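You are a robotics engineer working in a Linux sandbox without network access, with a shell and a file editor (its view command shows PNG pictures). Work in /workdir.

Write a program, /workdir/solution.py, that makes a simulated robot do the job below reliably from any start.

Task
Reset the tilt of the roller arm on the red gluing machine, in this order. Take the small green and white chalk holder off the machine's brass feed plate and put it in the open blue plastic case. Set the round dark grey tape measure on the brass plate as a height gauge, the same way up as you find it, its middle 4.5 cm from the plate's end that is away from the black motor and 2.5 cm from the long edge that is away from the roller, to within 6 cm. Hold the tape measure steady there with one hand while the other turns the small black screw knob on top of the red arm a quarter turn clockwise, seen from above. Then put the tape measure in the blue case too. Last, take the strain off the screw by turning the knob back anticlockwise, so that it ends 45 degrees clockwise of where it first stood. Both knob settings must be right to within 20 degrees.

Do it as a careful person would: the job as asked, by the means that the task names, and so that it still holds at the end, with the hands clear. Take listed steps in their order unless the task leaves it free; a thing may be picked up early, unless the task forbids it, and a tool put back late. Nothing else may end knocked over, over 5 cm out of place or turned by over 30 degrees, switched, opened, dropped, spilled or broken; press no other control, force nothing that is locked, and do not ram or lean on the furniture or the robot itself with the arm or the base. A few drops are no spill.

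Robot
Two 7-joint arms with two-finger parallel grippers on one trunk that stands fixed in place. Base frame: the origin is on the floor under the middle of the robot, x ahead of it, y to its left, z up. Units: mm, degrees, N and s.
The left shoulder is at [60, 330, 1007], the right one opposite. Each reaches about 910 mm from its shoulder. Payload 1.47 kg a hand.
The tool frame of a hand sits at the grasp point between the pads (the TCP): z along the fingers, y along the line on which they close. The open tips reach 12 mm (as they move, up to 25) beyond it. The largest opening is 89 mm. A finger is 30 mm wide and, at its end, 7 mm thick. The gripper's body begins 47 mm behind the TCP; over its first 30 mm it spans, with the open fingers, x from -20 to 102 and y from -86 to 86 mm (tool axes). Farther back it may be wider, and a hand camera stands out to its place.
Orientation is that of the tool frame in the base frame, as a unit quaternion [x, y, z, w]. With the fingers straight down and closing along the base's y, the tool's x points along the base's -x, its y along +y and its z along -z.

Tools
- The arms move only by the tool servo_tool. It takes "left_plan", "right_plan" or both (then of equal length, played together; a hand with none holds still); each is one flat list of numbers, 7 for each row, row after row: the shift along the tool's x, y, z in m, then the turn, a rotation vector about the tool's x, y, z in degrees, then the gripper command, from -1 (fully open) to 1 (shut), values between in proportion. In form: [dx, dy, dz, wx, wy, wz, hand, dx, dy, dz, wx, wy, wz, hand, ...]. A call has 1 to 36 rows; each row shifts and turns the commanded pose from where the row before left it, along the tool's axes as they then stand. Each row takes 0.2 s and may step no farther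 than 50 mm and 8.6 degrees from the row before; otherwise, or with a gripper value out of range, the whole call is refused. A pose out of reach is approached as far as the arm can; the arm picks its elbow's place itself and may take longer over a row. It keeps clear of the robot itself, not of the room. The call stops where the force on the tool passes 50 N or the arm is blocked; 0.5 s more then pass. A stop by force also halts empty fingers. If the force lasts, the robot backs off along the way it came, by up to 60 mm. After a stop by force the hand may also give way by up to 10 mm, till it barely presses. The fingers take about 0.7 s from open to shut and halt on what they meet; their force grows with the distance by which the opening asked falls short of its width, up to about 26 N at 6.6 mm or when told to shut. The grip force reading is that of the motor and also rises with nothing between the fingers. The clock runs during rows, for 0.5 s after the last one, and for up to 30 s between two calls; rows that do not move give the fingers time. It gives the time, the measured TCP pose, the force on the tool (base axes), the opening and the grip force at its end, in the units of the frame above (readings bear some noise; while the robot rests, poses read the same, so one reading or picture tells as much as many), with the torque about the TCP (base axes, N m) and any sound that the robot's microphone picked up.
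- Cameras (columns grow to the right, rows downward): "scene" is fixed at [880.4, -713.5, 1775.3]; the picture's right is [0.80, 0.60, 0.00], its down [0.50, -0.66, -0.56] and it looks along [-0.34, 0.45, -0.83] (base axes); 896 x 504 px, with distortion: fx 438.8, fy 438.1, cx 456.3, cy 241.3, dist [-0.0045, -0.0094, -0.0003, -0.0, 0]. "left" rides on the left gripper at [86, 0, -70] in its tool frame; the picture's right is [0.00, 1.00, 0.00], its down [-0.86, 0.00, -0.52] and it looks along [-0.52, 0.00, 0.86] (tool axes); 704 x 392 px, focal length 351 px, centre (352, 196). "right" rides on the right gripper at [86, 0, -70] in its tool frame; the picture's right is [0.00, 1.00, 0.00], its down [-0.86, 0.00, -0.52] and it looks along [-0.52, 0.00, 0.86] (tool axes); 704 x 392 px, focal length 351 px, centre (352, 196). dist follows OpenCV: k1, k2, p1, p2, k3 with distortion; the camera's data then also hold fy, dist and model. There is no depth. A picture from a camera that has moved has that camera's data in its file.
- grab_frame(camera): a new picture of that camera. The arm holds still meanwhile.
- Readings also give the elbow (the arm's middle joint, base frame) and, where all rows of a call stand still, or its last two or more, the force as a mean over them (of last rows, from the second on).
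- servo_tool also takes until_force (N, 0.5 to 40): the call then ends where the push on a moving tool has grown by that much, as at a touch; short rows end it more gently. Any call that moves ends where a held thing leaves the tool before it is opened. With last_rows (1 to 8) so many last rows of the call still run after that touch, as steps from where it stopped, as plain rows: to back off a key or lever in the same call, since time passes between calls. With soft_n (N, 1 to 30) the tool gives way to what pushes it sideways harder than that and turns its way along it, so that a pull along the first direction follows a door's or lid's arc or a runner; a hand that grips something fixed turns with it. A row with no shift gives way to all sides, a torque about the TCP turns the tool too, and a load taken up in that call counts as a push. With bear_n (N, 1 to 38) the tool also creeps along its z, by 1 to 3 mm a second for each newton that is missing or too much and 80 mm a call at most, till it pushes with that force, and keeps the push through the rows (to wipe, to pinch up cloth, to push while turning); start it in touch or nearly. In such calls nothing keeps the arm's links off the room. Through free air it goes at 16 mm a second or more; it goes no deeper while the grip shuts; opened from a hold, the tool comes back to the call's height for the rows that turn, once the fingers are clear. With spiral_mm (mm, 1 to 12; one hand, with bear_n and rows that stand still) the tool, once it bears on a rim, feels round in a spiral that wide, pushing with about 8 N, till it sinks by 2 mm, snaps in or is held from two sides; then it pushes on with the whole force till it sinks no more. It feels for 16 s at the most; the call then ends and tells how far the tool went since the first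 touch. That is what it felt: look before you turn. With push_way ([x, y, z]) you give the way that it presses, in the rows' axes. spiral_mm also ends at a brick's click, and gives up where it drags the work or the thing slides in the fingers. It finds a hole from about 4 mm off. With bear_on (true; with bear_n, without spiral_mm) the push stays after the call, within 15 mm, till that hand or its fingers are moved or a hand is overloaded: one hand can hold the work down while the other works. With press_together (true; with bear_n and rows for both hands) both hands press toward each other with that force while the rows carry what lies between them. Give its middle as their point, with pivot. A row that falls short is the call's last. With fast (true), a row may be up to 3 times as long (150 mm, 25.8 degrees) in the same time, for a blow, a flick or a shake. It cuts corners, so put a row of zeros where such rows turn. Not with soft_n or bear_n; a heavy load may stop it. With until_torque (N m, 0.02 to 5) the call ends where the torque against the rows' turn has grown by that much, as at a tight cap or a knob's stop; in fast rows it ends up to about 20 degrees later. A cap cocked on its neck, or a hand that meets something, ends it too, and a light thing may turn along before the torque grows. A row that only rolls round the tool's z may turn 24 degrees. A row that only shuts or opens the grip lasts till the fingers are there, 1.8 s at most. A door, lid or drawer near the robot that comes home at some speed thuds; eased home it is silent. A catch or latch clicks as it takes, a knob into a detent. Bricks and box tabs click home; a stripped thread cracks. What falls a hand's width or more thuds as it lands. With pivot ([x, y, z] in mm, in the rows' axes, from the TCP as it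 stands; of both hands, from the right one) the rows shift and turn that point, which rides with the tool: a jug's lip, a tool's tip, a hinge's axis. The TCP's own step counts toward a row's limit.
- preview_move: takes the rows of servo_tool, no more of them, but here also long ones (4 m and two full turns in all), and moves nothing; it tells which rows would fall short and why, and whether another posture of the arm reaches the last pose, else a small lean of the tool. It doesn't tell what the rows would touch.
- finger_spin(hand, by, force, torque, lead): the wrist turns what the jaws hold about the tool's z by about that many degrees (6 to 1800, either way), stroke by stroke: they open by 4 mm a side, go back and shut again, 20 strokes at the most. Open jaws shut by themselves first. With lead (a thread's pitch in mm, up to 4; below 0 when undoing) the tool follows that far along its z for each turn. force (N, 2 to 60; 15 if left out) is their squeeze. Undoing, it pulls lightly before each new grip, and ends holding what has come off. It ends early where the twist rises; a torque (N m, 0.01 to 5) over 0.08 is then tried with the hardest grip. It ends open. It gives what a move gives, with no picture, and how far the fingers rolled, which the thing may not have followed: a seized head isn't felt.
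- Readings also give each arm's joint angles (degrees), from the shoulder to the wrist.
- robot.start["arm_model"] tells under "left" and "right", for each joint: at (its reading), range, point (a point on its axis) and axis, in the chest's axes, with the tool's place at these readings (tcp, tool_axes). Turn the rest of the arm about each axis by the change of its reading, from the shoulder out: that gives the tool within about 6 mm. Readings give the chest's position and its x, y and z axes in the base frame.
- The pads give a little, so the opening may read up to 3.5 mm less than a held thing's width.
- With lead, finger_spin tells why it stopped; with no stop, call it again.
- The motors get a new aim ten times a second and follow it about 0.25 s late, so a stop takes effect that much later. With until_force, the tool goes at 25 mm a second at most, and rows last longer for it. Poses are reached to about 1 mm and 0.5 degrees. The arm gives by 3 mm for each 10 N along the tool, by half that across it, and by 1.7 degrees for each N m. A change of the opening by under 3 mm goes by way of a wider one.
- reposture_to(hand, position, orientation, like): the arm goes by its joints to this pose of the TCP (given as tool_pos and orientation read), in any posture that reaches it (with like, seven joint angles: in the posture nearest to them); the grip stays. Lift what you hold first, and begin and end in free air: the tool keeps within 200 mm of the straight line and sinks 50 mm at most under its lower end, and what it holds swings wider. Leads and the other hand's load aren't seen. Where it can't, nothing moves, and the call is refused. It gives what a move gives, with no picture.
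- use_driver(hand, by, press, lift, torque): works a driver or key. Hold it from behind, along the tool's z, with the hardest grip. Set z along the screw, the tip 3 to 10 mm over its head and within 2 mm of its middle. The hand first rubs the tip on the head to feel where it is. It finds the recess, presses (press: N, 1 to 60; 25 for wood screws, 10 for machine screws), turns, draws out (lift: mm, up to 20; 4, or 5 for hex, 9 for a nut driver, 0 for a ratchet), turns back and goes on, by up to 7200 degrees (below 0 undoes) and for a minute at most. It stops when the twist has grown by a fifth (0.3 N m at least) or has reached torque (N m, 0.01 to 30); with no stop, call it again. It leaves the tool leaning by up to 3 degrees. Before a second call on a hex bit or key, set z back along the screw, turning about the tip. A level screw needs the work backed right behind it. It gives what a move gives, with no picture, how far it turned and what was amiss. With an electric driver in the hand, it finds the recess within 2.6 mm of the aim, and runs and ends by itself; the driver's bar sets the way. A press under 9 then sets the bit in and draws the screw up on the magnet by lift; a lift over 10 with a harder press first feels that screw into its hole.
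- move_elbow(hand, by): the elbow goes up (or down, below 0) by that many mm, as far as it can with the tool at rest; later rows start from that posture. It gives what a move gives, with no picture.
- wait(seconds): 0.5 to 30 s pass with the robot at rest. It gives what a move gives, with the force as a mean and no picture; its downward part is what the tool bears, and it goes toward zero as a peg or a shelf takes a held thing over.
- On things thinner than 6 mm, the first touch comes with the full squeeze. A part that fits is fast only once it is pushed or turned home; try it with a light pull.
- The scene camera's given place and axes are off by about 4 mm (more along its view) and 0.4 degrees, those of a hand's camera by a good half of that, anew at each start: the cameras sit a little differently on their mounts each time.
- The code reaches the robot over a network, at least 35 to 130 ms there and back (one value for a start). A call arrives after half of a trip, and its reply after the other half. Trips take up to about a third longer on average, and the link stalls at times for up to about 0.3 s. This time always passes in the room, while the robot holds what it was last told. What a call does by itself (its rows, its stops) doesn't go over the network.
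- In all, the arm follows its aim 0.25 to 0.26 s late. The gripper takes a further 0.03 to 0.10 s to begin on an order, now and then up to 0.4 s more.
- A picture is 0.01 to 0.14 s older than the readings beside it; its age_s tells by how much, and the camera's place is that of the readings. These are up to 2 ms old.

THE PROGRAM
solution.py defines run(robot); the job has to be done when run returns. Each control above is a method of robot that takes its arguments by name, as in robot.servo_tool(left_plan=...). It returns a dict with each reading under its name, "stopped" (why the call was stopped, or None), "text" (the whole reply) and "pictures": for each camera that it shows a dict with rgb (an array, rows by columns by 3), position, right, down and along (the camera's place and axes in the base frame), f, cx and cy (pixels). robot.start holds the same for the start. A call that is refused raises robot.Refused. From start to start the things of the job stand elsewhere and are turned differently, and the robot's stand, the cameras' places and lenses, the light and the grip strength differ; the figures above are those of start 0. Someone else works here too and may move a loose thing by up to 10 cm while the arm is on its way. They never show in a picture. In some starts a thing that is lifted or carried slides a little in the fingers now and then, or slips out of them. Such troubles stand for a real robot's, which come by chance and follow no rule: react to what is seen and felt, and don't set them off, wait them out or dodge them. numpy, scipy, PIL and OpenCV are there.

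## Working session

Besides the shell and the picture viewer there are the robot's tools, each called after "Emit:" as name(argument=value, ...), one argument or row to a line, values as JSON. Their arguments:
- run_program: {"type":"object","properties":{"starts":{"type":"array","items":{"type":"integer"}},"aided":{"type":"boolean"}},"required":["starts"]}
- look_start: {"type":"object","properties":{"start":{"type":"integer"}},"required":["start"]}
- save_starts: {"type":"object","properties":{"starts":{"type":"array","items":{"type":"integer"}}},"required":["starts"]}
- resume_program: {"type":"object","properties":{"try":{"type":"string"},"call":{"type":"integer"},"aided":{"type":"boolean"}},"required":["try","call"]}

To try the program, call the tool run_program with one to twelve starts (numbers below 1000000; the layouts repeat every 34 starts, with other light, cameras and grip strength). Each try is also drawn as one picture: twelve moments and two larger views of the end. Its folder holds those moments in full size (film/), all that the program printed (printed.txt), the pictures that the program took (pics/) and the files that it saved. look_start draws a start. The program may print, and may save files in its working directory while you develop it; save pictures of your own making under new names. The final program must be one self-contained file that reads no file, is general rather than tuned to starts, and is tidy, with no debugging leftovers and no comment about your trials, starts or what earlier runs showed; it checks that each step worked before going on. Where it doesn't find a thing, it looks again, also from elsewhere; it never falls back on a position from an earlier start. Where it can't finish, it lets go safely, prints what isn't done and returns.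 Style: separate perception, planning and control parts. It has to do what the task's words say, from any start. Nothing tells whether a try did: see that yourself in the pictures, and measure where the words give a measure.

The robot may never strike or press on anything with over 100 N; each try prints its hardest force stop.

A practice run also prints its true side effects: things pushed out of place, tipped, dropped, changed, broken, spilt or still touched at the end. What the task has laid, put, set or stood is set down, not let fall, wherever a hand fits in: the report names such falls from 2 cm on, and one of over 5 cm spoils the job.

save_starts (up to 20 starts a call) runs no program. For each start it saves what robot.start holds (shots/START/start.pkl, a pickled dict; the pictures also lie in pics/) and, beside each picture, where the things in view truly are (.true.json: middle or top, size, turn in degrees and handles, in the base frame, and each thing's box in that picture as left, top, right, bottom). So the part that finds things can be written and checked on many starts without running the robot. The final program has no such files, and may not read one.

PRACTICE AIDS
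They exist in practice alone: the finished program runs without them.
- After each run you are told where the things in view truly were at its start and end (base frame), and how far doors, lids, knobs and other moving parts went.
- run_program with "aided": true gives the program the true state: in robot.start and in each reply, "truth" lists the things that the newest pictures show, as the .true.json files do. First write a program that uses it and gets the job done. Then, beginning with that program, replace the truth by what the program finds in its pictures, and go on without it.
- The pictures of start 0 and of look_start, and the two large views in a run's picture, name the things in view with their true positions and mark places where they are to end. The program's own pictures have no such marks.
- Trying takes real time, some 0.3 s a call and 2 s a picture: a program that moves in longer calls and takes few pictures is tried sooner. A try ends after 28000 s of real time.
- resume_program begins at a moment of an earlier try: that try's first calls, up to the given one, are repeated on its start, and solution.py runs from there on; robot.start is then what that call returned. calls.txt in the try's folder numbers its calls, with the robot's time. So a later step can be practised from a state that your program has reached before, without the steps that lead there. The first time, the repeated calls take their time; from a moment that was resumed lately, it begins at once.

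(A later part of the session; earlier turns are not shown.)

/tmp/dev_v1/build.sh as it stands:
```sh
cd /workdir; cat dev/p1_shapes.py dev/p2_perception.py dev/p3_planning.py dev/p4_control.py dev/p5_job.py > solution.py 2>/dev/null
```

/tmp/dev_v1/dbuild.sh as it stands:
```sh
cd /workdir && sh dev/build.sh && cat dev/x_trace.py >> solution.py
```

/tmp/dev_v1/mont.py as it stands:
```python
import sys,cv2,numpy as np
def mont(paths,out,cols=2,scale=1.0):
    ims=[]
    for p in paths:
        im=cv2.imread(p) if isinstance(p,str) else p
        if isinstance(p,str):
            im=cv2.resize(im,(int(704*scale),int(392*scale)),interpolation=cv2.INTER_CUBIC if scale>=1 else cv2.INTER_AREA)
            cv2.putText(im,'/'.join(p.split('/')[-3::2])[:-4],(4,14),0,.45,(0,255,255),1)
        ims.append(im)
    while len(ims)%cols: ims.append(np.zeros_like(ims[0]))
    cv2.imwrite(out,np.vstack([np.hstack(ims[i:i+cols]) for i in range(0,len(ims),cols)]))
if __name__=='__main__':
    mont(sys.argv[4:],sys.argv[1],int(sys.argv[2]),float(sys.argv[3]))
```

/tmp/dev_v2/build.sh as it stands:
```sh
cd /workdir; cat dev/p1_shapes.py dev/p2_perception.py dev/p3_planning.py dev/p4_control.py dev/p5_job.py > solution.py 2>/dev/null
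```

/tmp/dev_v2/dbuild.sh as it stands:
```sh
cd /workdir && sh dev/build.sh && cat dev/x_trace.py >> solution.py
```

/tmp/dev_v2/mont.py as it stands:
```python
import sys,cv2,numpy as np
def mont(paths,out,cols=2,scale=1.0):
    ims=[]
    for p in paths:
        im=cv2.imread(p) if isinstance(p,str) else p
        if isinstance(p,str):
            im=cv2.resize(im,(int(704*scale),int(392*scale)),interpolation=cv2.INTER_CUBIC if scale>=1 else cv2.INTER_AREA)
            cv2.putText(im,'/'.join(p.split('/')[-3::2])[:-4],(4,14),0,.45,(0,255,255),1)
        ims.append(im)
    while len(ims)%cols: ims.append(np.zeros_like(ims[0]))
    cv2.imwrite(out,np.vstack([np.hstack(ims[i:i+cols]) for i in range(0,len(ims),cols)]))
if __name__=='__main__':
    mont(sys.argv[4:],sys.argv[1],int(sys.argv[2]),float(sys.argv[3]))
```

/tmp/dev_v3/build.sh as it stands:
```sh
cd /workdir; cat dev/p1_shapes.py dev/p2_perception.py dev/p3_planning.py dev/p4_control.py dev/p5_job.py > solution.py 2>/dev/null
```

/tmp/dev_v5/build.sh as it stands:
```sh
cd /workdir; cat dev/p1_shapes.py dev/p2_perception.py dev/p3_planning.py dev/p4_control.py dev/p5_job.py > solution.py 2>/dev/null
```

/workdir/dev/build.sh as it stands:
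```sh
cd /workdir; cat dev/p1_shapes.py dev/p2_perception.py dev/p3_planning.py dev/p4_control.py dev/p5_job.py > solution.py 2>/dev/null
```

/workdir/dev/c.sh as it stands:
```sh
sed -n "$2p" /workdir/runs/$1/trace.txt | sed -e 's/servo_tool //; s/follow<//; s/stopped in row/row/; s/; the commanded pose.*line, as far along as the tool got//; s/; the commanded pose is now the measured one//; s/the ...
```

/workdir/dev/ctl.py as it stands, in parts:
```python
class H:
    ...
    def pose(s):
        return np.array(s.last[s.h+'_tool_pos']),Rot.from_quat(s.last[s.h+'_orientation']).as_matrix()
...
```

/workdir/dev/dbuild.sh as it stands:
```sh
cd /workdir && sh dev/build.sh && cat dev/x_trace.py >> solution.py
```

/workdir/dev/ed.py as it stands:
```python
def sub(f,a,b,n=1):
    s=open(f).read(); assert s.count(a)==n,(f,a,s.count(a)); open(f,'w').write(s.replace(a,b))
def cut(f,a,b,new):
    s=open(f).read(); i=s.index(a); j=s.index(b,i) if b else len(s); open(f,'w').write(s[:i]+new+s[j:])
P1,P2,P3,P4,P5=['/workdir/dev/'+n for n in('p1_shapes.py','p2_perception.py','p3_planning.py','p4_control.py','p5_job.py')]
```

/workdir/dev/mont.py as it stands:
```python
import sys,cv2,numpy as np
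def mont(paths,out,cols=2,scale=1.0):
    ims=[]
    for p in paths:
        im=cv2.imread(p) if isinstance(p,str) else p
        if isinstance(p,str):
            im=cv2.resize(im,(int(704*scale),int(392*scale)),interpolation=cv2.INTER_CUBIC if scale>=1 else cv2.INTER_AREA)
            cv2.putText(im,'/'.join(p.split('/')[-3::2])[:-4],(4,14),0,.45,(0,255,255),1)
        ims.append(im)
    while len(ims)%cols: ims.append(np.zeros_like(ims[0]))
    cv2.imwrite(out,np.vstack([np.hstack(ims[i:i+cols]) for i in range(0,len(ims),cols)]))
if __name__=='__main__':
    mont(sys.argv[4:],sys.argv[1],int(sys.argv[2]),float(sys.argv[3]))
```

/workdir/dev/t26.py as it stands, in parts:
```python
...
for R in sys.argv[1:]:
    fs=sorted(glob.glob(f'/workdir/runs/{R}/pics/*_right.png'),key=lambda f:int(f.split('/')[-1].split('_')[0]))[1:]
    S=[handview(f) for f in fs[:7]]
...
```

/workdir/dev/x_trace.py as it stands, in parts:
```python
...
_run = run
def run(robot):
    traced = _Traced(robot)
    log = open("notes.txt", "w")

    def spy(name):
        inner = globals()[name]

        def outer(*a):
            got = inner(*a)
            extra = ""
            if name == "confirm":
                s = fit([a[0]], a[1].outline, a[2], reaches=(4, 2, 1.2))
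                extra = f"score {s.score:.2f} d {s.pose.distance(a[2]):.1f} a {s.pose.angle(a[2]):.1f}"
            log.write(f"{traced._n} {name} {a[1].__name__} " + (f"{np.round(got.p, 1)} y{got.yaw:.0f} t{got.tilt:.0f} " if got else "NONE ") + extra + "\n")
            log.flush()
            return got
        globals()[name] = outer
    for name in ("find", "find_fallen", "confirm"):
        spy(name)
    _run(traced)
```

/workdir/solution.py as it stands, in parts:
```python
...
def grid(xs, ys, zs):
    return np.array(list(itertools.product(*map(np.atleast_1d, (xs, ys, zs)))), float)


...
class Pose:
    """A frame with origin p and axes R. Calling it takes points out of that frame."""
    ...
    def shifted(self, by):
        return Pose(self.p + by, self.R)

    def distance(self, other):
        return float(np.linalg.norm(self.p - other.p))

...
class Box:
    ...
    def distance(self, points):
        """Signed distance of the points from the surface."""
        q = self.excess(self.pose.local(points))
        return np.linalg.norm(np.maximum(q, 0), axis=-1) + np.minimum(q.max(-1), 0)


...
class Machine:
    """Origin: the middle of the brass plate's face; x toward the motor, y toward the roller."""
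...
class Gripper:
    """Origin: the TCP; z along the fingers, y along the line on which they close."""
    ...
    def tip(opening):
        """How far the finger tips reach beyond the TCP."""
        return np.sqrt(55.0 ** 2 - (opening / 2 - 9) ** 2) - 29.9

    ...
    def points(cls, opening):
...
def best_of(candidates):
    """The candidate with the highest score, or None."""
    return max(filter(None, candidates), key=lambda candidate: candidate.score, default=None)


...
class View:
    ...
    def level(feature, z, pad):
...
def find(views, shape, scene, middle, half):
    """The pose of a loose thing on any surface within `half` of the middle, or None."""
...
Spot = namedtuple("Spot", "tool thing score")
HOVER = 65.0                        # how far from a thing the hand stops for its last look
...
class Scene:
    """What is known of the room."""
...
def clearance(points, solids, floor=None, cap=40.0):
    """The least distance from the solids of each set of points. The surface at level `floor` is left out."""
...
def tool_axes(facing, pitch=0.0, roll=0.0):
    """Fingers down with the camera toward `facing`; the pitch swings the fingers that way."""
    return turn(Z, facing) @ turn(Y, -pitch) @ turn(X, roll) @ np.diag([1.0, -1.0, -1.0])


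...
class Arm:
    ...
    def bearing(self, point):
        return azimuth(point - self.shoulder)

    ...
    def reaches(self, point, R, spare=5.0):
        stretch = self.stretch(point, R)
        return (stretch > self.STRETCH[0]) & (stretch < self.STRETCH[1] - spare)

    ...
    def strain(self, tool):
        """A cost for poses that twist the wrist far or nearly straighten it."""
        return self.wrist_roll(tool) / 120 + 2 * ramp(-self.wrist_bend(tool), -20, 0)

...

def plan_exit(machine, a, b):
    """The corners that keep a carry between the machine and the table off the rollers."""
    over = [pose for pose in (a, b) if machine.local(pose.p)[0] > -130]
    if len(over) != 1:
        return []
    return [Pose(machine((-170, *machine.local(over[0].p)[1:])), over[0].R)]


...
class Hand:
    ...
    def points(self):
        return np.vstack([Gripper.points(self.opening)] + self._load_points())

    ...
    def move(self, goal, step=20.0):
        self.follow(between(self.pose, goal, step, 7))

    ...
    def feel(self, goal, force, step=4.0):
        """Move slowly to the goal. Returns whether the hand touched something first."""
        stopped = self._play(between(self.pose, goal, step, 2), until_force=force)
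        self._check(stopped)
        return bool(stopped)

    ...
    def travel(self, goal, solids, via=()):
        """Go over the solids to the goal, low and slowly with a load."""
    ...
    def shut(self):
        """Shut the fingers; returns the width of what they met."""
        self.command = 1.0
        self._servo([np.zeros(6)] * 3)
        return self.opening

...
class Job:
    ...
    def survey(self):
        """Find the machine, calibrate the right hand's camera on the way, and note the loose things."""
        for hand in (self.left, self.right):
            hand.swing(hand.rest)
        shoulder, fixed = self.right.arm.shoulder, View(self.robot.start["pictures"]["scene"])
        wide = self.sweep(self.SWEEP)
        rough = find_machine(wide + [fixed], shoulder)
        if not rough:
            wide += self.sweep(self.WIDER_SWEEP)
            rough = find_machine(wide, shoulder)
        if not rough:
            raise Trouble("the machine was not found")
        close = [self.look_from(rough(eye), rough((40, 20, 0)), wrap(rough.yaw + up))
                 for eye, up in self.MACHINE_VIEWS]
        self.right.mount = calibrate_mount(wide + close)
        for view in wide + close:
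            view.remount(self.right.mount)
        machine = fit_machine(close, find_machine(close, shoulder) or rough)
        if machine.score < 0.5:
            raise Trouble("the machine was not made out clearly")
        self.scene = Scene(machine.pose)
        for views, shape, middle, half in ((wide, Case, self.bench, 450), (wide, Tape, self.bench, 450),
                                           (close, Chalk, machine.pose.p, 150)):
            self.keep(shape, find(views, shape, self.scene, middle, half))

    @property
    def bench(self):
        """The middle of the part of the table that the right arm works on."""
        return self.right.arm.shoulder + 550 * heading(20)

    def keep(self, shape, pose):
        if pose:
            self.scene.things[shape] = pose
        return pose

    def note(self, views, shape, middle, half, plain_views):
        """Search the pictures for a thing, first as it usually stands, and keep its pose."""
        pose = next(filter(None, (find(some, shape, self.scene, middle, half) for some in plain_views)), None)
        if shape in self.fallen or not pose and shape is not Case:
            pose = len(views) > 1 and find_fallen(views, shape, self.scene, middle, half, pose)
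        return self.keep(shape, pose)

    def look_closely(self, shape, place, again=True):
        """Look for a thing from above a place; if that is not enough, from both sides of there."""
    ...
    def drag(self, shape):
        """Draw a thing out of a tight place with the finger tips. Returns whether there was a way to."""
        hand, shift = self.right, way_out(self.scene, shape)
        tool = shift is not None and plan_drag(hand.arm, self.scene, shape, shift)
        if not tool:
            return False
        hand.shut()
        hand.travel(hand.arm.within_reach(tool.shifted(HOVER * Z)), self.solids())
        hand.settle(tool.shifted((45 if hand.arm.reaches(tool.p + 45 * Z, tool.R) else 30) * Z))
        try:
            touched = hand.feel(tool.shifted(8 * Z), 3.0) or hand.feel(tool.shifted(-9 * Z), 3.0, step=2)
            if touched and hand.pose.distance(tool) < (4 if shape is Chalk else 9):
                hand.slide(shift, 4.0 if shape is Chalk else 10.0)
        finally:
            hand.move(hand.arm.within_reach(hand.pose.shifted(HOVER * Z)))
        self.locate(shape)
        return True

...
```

```bash
cd /workdir/dev; cp -r /workdir/dev /tmp/dev_v6; python - <<'E'
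from ed import *
sub(P3,'''def plan_exit(machine, a, b):''','''def plan_probe(arm, scene):
    """The pose in which upright, shut finger tips meet the table, far from all that is on it; or None."""
    spots, solids = [], scene.solids()[1:]
    for place in scene.machine(Machine.FREE_TABLE):
        tool = Pose(place + Gripper.tip(0) * Z, tool_axes(arm.bearing(place)))
        if arm.reaches(tool.p + grid(0, 0, (0, 2 * HOVER)), tool.R, spare=30).all():
            room = float(clearance(tool(Gripper.points(0)), solids, cap=90.0))
            spots.append(Spot(tool, None, room / 20 - arm.strain(tool) - tool.distance(scene.machine) / 300))
    return best_of(spots).tool if spots else None


def plan_exit(machine, a, b):''')
sub(P5,'''            self.keep(shape, find(views, shape, self.scene, middle, half))

    @property''','''            self.keep(shape, find(views, shape, self.scene, middle, half))
        self.level_by_touch()

    def level_by_touch(self):
        """Pictures leave the camera's place along its view in doubt, and so all heights. Feel for the table."""
        hand, scene, tool = self.right, self.scene, plan_probe(self.right.arm, self.scene)
        if not tool:
            return
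        hand.shut()
        hand.travel(tool.shifted(100 * Z), self.solids())
        hand.feel(tool.shifted(10 * Z), 3.0)
        touches = [hand.feel(tool.shifted(-10 * Z), 3.0, step=1.5) for _ in range(2)]    # the first may be a jolt
        error = hand.pose(Gripper.tip(0) * Z)[2] - scene.table
        hand.move(tool.shifted(2 * HOVER * Z))
        if all(touches) and abs(error) < 9:
            hand.mount = hand.mount @ Pose(-error * Z)
            self.scene = Scene(scene.machine.shifted(error * Z))
            self.scene.things = {shape: pose.shifted(error * Z) for shape, pose in scene.things.items()}

    @property''')
sub(P5,'''            if touched and hand.pose.distance(tool) < (4 if shape is Chalk else 9):''',
'''            if touched and hand.pose.p[2] < tool.p[2] + (4 if shape is Chalk else 9):''')
sub('/workdir/dev/x_trace.py','''    _run(traced)''','''    level = Job.level_by_touch

    def levelled(self):
        before = self.scene.machine.p.copy()
        level(self)
        print("LEVEL", np.round(before, 1), "->", round(self.scene.machine.p[2], 2))
    Job.level_by_touch = levelled
    _run(traced)''')
E
cat > x_level.py <<'E'


# ---- dev only: survey alone
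def _survey_only(self):
    self.survey()


Job.run = _survey_only
E
cd ..; sh dev/dbuild.sh; cat dev/x_level.py >> solution.py
```

```text
(no output)
```

Emit:
run_program(
  starts=[102,100,105,108],
  aided=true,
)

```text
start 102: the program ran to its end; ended at 53 s after 23 calls; force stops 0; side effects: none; picture: runs/033_start102/film.png
truly, at the start (base frame, mm): chalk holder middle [798.0, -420.0, 887.0], turned -22.0 degrees; blue case top [685.0, 55.0, 724.0], turned 44.0 degrees; tape measure middle [412.0, -163.0, 753.0], turned 173.0 degrees; brass feed plate top [779.0, -416.0, 881.0], turned -135.0 degrees; roller gap knob middle [883.0, -554.0, 963.0], turned to -0.0 degrees (shut -180.0, open 540.0)
truly, at the end (base frame, mm): chalk holder middle [798.0, -420.0, 887.0], turned -22.0 degrees; blue case top [685.0, 55.0, 724.0], turned 44.0 degrees; tape measure middle [412.0, -163.0, 753.0], turned 173.0 degrees; brass feed plate top [779.0, -416.0, 881.0], turned -135.0 degrees; roller gap knob middle [883.0, -554.0, 963.0], turned to -0.0 degrees (shut -180.0, open 540.0); blue plastic case middle [685.0, 55.0, 733.0], turned 44.0 degrees; size 41 right insole middle [769.0, -293.0, 754.0]; size 41 right insole middle [761.0, -307.0, 756.0]; size 41 right insole middle [785.0, -286.0, 753.0]; size 41 left insole middle [691.0, -371.0, 752.0]; size 41 left insole middle [676.0, -385.0, 750.0]; size 41 right insole middle [804.0, -281.0, 751.0]; size 41 left insole middle [666.0, -404.0, 744.0]; size 41 right insole middle [822.0, -274.0, 747.0]; size 41 right insole middle [841.0, -268.0, 740.0]; size 41 left insole middle [660.0, -433.0, 736.0]
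truly, parts that move: roller gap knob turns from -180 (shut) to 540 (open) degrees: -0 at the start, -0 to -0 on the way, -0 at the end; pressure roller turns from 0 (shut) to 360 (open) degrees: 0 at the start, 0 to 0 on the way, 0 at the end; gap screw slides from -3 (shut) to 7 (open) mm: -0 at the start, -0 to -0 on the way, -0 at the end; glue roller turns from 0 (shut) to 360 (open) degrees: 0 at the start, 0 to 0 on the way, 0 at the end; glue valve turns from 65 (shut) to 0 (open) degrees: 65 at the start, 65 to 65 on the way, 65 at the end; pressure arm turns from 0 (shut) to 14 (open) degrees: -0 at the start, -0 to -0 on the way, -0 at the end
LEVEL [ 780.6 -414.8  880.2] -> 881.04

start 100: the program ran to its end; ended at 54 s after 23 calls; force stops 0; side effects: none; picture: runs/033_start100/film.png
truly, at the start (base frame, mm): chalk holder middle [717.0, -429.0, 887.0], turned -134.0 degrees; blue case top [442.0, -165.0, 724.0], turned -39.0 degrees; tape measure middle [386.0, -25.0, 753.0], turned -118.0 degrees; brass feed plate top [743.0, -452.0, 881.0], turned -135.0 degrees; roller gap knob middle [847.0, -590.0, 963.0], turned to -0.0 degrees (shut -180.0, open 540.0)
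truly, at the end (base frame, mm): chalk holder middle [717.0, -429.0, 887.0], turned -134.0 degrees; blue case top [442.0, -165.0, 724.0], turned -39.0 degrees; tape measure middle [386.0, -25.0, 753.0], turned -118.0 degrees; brass feed plate top [743.0, -452.0, 881.0], turned -135.0 degrees; roller gap knob middle [847.0, -590.0, 963.0], turned to -0.0 degrees (shut -180.0, open 540.0); blue plastic case middle [442.0, -165.0, 733.0], turned -39.0 degrees; size 41 right insole middle [734.0, -328.0, 754.0]; size 41 right insole middle [750.0, -321.0, 753.0]; size 41 right insole middle [769.0, -316.0, 751.0]; size 41 right insole middle [726.0, -343.0, 756.0]; size 41 right insole middle [787.0, -309.0, 747.0]; size 41 right insole middle [806.0, -303.0, 740.0]; size 41 left insole middle [656.0, -407.0, 752.0]; size 41 left insole middle [641.0, -420.0, 750.0]; size 41 left insole middle [630.0, -439.0, 744.0]; glue roller middle [784.0, -422.0, 859.0], turned to 0.0 degrees (shut 0.0, open 360.0)
truly, parts that move: roller gap knob turns from -180 (shut) to 540 (open) degrees: -0 at the start, -0 to -0 on the way, -0 at the end; pressure roller turns from 0 (shut) to 360 (open) degrees: 0 at the start, 0 to 0 on the way, 0 at the end; gap screw slides from -3 (shut) to 7 (open) mm: -0 at the start, -0 to -0 on the way, -0 at the end; glue roller turns from 0 (shut) to 360 (open) degrees: 0 at the start, 0 to 0 on the way, 0 at the end; glue valve turns from 65 (shut) to 0 (open) degrees: 65 at the start, 65 to 65 on the way, 65 at the end; pressure arm turns from 0 (shut) to 14 (open) degrees: -0 at the start, -0 to -0 on the way, -0 at the end
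LEVEL [ 743.7 -450.3  881. ] -> 880.94

start 105: the program ran to its end; ended at 54 s after 23 calls; force stops 0; side effects: none; picture: runs/033_start105/film.png
truly, at the start (base frame, mm): chalk holder middle [793.0, -432.0, 887.0], turned -45.0 degrees; blue case top [470.0, -87.0, 724.0], turned 45.0 degrees; tape measure middle [367.0, -30.0, 753.0], turned -152.0 degrees; brass feed plate top [779.0, -416.0, 881.0], turned -135.0 degrees; roller gap knob middle [883.0, -554.0, 963.0], turned to -0.0 degrees (shut -180.0, open 540.0)
truly, at the end (base frame, mm): chalk holder middle [793.0, -432.0, 887.0], turned -45.0 degrees; blue case top [470.0, -87.0, 724.0], turned 45.0 degrees; tape measure middle [367.0, -30.0, 753.0], turned -152.0 degrees; brass feed plate top [779.0, -416.0, 881.0], turned -135.0 degrees; roller gap knob middle [883.0, -554.0, 963.0], turned to -0.0 degrees (shut -180.0, open 540.0); blue plastic case middle [470.0, -87.0, 733.0], turned 45.0 degrees; size 41 right insole middle [769.0, -293.0, 754.0]; size 41 right insole middle [785.0, -286.0, 753.0]; size 41 right insole middle [804.0, -281.0, 751.0]; size 41 right insole middle [761.0, -307.0, 756.0]; size 41 right insole middle [822.0, -274.0, 747.0]; size 41 right insole middle [841.0, -268.0, 740.0]; size 41 left insole middle [691.0, -371.0, 752.0]; size 41 left insole middle [676.0, -385.0, 750.0]; size 41 left insole middle [666.0, -404.0, 744.0]; glue roller middle [820.0, -387.0, 859.0], turned to 0.0 degrees (shut 0.0, open 360.0)
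truly, parts that move: roller gap knob turns from -180 (shut) to 540 (open) degrees: -0 at the start, -0 to -0 on the way, -0 at the end; pressure roller turns from 0 (shut) to 360 (open) degrees: 0 at the start, 0 to 0 on the way, 0 at the end; gap screw slides from -3 (shut) to 7 (open) mm: -0 at the start, -0 to -0 on the way, -0 at the end; glue roller turns from 0 (shut) to 360 (open) degrees: 0 at the start, 0 to 0 on the way, 0 at the end; glue valve turns from 65 (shut) to 0 (open) degrees: 65 at the start, 65 to 65 on the way, 65 at the end; pressure arm turns from 0 (shut) to 14 (open) degrees: -0 at the start, -0 to -0 on the way, -0 at the end
LEVEL [ 778.9 -416.3  881. ] -> 881.04

start 108: the program ran to its end; ended at 54 s after 23 calls; force stops 0; side effects: none; picture: runs/033_start108/film.png
truly, at the start (base frame, mm): chalk holder middle [790.0, -373.0, 884.0], turned -45.0 degrees; blue case top [449.0, -32.0, 724.0], turned -174.0 degrees; tape measure middle [420.0, -214.0, 753.0], turned 74.0 degrees; brass feed plate top [743.0, -452.0, 881.0], turned -135.0 degrees; roller gap knob middle [847.0, -590.0, 963.0], turned to -0.0 degrees (shut -180.0, open 540.0)
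truly, at the end (base frame, mm): chalk holder middle [790.0, -373.0, 884.0], turned -45.0 degrees; blue case top [449.0, -32.0, 724.0], turned -174.0 degrees; tape measure middle [420.0, -214.0, 753.0], turned 74.0 degrees; brass feed plate top [743.0, -452.0, 881.0], turned -135.0 degrees; roller gap knob middle [847.0, -590.0, 963.0], turned to -0.0 degrees (shut -180.0, open 540.0); blue plastic case middle [449.0, -32.0, 733.0], turned -174.0 degrees; size 41 right insole middle [750.0, -321.0, 753.0]; size 41 right insole middle [734.0, -328.0, 754.0]; size 41 right insole middle [769.0, -316.0, 751.0]; size 41 right insole middle [787.0, -309.0, 747.0]; size 41 right insole middle [806.0, -303.0, 740.0]; size 41 right insole middle [726.0, -343.0, 756.0]; size 41 left insole middle [656.0, -407.0, 752.0]; size 41 left insole middle [641.0, -420.0, 750.0]
truly, parts that move: roller gap knob turns from -180 (shut) to 540 (open) degrees: -0 at the start, -0 to -0 on the way, -0 at the end; pressure roller turns from 0 (shut) to 360 (open) degrees: 0 at the start, 0 to 0 on the way, 0 at the end; gap screw slides from -3 (shut) to 7 (open) mm: -0 at the start, -0 to -0 on the way, -0 at the end; glue roller turns from 0 (shut) to 360 (open) degrees: 0 at the start, 0 to 0 on the way, 0 at the end; glue valve turns from 65 (shut) to 0 (open) degrees: 65 at the start, 65 to 65 on the way, 65 at the end; pressure arm turns from 0 (shut) to 14 (open) degrees: -0 at the start, -0 to -0 on the way, -0 at the end
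LEVEL [ 743.2 -450.7  881.1] -> 880.94
```

```bash
cd /workdir; cat > dev/x_mount.py <<'E'


# ---- dev only: spoil the mount along the view
_cal = calibrate_mount


def calibrate_mount(views):
    return _cal(views) @ Pose((0, 0, -5.0 if views[0].raw.sum() % 2 else 5.0))
E
sh dev/dbuild.sh; cat dev/x_mount.py >> solution.py; ls runs/031_start108/pics/*right.png | xargs -n1 basename | sed 's/_right.png//' | tr '\n' ' '; cd dev; python - <<'E'
import glob
from mont import mont
fs=sorted(glob.glob('/workdir/runs/031_start108/pics/*_right.png'))
mont(fs[-20:-4],'/tmp/m.png',4,0.5)
E
```

```text
000 005 007 010 014 016 019 021 024 041 044 052 057 060 071 073 077 084 104 106 108 112 119 132 135 139 141 144 149 153 166 169 192 208 223 232 234 237 244 248 250 260 263 277 291 293 296 
```

View /tmp/m.png

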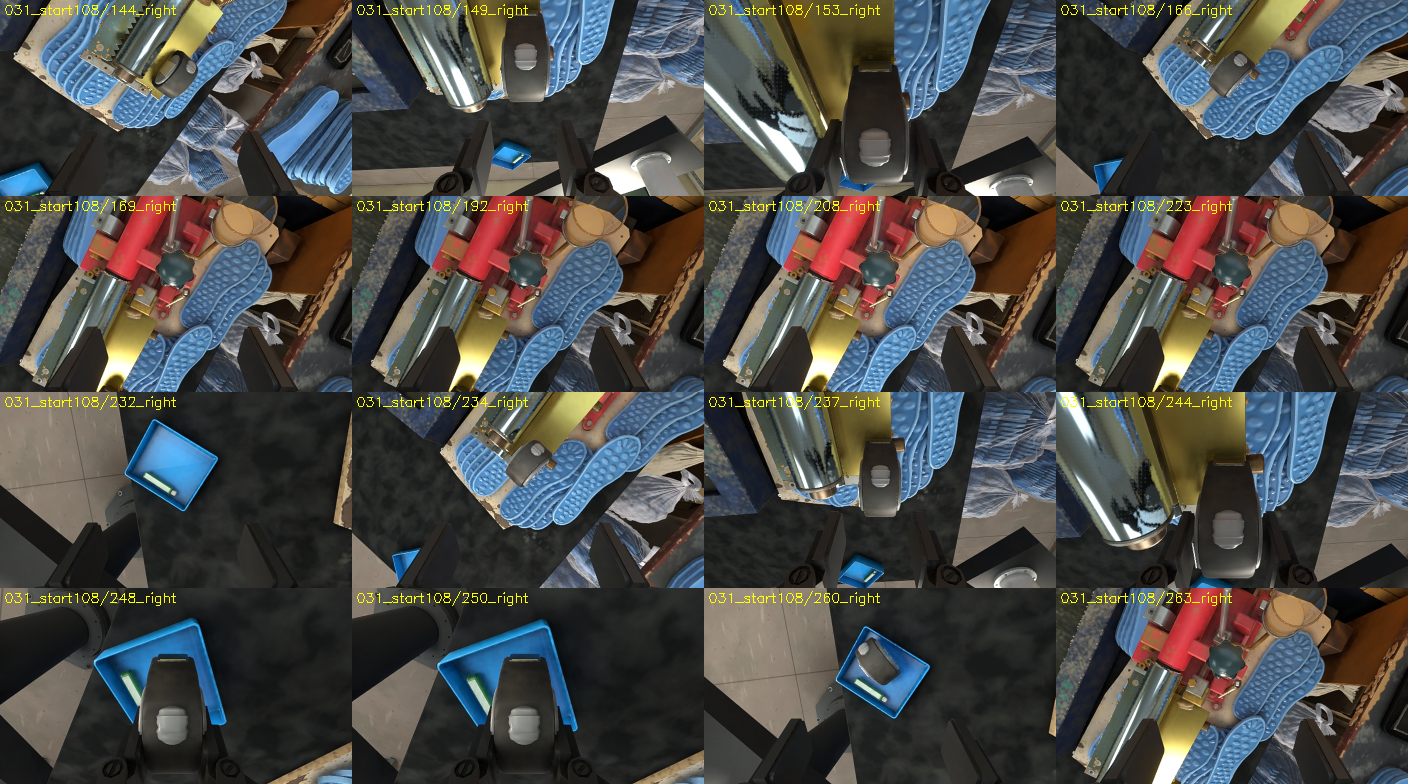

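Emit:
run_program(
  starts=[102,108,68],
  aided=true,
)

```text
start 102: the program ran to its end; ended at 378 s after 224 calls; force stops 0; side effects: none; picture: runs/034_start102/film.png
truly, at the start (base frame, mm): chalk holder middle [798.0, -420.0, 887.0], turned -22.0 degrees; blue case top [685.0, 55.0, 724.0], turned 44.0 degrees; tape measure middle [412.0, -163.0, 753.0], turned 173.0 degrees; brass feed plate top [779.0, -416.0, 881.0], turned -135.0 degrees; roller gap knob middle [883.0, -554.0, 963.0], turned to -0.0 degrees (shut -180.0, open 540.0)
truly, at the end (base frame, mm): chalk holder middle [703.0, 35.0, 729.0], turned 36.0 degrees; blue case top [685.0, 55.0, 724.0], turned 44.0 degrees; tape measure middle [674.0, 63.0, 757.0], turned -146.0 degrees; brass feed plate top [779.0, -416.0, 881.0], turned -135.0 degrees; roller gap knob middle [883.0, -554.0, 963.0], turned to 44.0 degrees (shut -180.0, open 540.0)
truly, parts that move: roller gap knob turns from -180 (shut) to 540 (open) degrees: -0 at the start, -0 to 88.8 on the way, 44 at the end; pressure roller turns from 0 (shut) to 360 (open) degrees: 0 at the start, 0 to 0 on the way, 0 at the end; gap screw slides from -3 (shut) to 7 (open) mm: -0 at the start, -0 to 1 on the way, 0.5 at the end; glue roller turns from 0 (shut) to 360 (open) degrees: 0 at the start, 0 to 0 on the way, 0 at the end; glue valve turns from 65 (shut) to 0 (open) degrees: 65 at the start, 65 to 65 on the way, 65 at the end; pressure arm turns from 0 (shut) to 14 (open) degrees: -0 at the start, -0 to 0.5 on the way, 0.2 at the end
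LEVEL [ 779.  -414.7  885.5] -> 881.24
The job is done.

start 108: the program ran to its end; ended at 474 s after 288 calls; force stops 0; side effects: none; picture: runs/034_start108/film.png
truly, at the start (base frame, mm): chalk holder middle [790.0, -373.0, 884.0], turned -45.0 degrees; blue case top [449.0, -32.0, 724.0], turned -174.0 degrees; tape measure middle [420.0, -214.0, 753.0], turned 74.0 degrees; brass feed plate top [743.0, -452.0, 881.0], turned -135.0 degrees; roller gap knob middle [847.0, -590.0, 963.0], turned to -0.0 degrees (shut -180.0, open 540.0)
truly, at the end (base frame, mm): chalk holder middle [447.0, -59.0, 729.0], turned -16.0 degrees; blue case top [449.0, -32.0, 724.0], turned -174.0 degrees; tape measure middle [437.0, 1.0, 757.0], turned 7.0 degrees; brass feed plate top [743.0, -452.0, 881.0], turned -135.0 degrees; roller gap knob middle [847.0, -589.0, 963.0], turned to 47.1 degrees (shut -180.0, open 540.0)
truly, parts that move: roller gap knob turns from -180 (shut) to 540 (open) degrees: -0 at the start, -0 to 92.9 on the way, 47.1 at the end; pressure roller turns from 0 (shut) to 360 (open) degrees: 0 at the start, 0 to 0 on the way, 0 at the end; gap screw slides from -3 (shut) to 7 (open) mm: -0 at the start, -0 to 1 on the way, 0.5 at the end; glue roller turns from 0 (shut) to 360 (open) degrees: 0 at the start, 0 to 0 on the way, 0 at the end; glue valve turns from 65 (shut) to 0 (open) degrees: 65 at the start, 65 to 65 on the way, 65 at the end; pressure arm turns from 0 (shut) to 14 (open) degrees: -0 at the start, -0 to 0.5 on the way, 0.3 at the end
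LEVEL [ 743.3 -451.2  875.8] -> 880.74
Trouble: the tape measure slipped out of the fingers
Trouble: the tape measure slipped out of the fingers
The job is done.

start 68: the program ran to its end; ended at 391 s after 229 calls; force stops 0; side effects: none; picture: runs/034_start68/film.png
truly, at the start (base frame, mm): chalk holder middle [798.0, -420.0, 887.0], turned -22.0 degrees; blue case top [685.0, 55.0, 724.0], turned 44.0 degrees; tape measure middle [412.0, -163.0, 753.0], turned 173.0 degrees; brass feed plate top [779.0, -416.0, 881.0], turned -135.0 degrees; roller gap knob middle [883.0, -554.0, 963.0], turned to -0.0 degrees (shut -180.0, open 540.0); size 43 right insole middle [517.0, -680.0, 888.0]; size 43 right insole middle [521.0, -677.0, 879.0]
truly, at the end (base frame, mm): chalk holder middle [699.0, 31.0, 729.0], turned 34.0 degrees; blue case top [685.0, 55.0, 724.0], turned 44.0 degrees; tape measure middle [674.0, 61.0, 757.0], turned -146.0 degrees; brass feed plate top [779.0, -416.0, 881.0], turned -135.0 degrees; roller gap knob middle [883.0, -554.0, 963.0], turned to 44.6 degrees (shut -180.0, open 540.0); size 43 right insole middle [517.0, -680.0, 888.0]
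truly, parts that move: roller gap knob turns from -180 (shut) to 540 (open) degrees: -0 at the start, -0 to 88.7 on the way, 44.6 at the end; pressure roller turns from 0 (shut) to 360 (open) degrees: 0 at the start, 0 to 0 on the way, -0 at the end; gap screw slides from -3 (shut) to 7 (open) mm: -0 at the start, -0 to 1 on the way, 0.5 at the end; glue roller turns from 0 (shut) to 360 (open) degrees: 0 at the start, 0 to 0 on the way, 0 at the end; glue valve turns from 65 (shut) to 0 (open) degrees: 65 at the start, 65 to 65 on the way, 65 at the end; pressure arm turns from 0 (shut) to 14 (open) degrees: -0 at the start, -0 to 0.5 on the way, 0.3 at the end
LEVEL [ 779.9 -416.5  883.8] -> 881.14
The job is done.
```

```bash
cd /workdir; sh dev/build.sh; python dev/s.py 034_start108 17 290 | cut -c1-150 | sed 's/STOP stopped in row//; s/(right hand)//' | head -75
```

```text
17 find Case e5/-180; find Tape e5/-1; find Chalk e6/0
18 shut<level_by_touch<levelled t39.9 [742, -354, 1123] o0.0   
21 feel<level_by_touch<levelled t51.0 [637, 10, 744] o0.0    5 : TOUCH
22 feel<level_by_touch<levelled t52.1 [637, 9, 744] o0.0    3 : TOUCH
27 find Chalk e1/1
28 shut<drag<fetch_chalk t63.7 [752, -350, 1052] o0.0   
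34 feel<drag<fetch_chalk t74.1 [792, -359, 914] o0.0    7 : TOUCH
35 slide<drag<fetch_chalk t75.8 [802, -349, 914] o0.0   
40 find Chalk e1/0
43 cf Chalk e1/0 s0.76
48 cf Chalk e2/0 s0.80
49 shut<grip<fetch_chalk t96.0 [792, -350, 910] o12.1   
52 cf Case e1/-180 s0.96
56 cf Case e1/-180 s0.96
58 feel<set_down<stow t111.5 [434, -52, 756] o12.1    10 : TOUCH
65 find Chalk e1/0; cf Case e1/-180 s0.98
67 find Tape e1/-1
70 cf Tape e1/0 s0.76
74 cf Tape e1/1 s0.69
75 shut<grip<fetch_tape t134.9 [419, -217, 767] o31.9   
80 feel<set_down<set_gauge t148.6 [701, -427, 934] o31.9    6 : TOUCH
87 find Tape e1/0
90 find Tape e1/0
94 cf Tape e2/0 s0.74
98 cf Tape e2/2 s0.70
99 shut<grip<fetch_tape t172.4 [701, -428, 937] o31.9   
102 feel<set_down<offer_gauge t177.5 [675, -401, 937] o31.9    8 : TOUCH
109 find Tape e1/0
112 knob -0.0 | 120 shut<hold_gauge<gauged_turn t208.8 [640, -360, 912] o31.7   
135 knob 30.8 | 149 knob 59.8 | 164 knob 76.2 | 180 knob 92.8 | 188 find Case e1/-180; find Chalk e1/0
190 find Tape e1/0
193 cf Tape e1/1 s0.71
198 cf Tape e2/1 s0.76
199 shut<grip<fetch_tape t325.9 [676, -402, 939] o32.1   
200 lift<stow<stow_gauge t328.2 [674, -402, 1003] o0.0    9 : the held thing left the tool; the commanded pose is no
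206 find Case e1/0; find Chalk e1/0
208 find Tape e1/0
210 find Tape e1/0; find_fallen Tape e1/0
213 cf Tape e1/0 s0.73
219 cf Tape e2/1 s0.75
220 shut<grip<fetch_tape t363.4 [678, -400, 944] o32.2   
221 lift<stow<stow_gauge t365.6 [678, -399, 1003] o0.0    8 : the held thing left the tool; the commanded pose is no
227 find Case e1/-180; find Chalk e1/0
229 find Tape e1/0
231 find Tape e1/0; find_fallen Tape e1/0
234 cf Tape e1/0 s0.70
238 cf Tape e2/0 s0.73
239 shut<grip<fetch_tape t398.1 [680, -399, 946] o32.0   
242 cf Case e2/-179 s0.96
245 cf Case e2/-179 s0.96
247 feel<set_down<stow t412.6 [436, 1, 789] o32.0    8 : TOUCH
253 find Tape e1/-1; cf Case e1/-180 s0.97
255 knob 92.8 | 268 knob 69.5 | 274 set_knob<ease_knob t453.9 [845, -589, 964] o46.0 [-7.2, -0.9, 0.2]  
280 knob 47.1 | 282 find Chalk e1/0; cf Case e1/-180 s0.86
285 find Tape e0/-1; cf Case e1/-180 s0.97
```

```bash
cd /workdir; sh dev/build.sh; grep -c -E "INJECT|_Traced|truth|LEVEL" solution.py; awk 'length>120{print FNR": "length}' solution.py; md5sum solution.py
```

```text
0
4c62881552b8ac556657335b0e239739  solution.py
```

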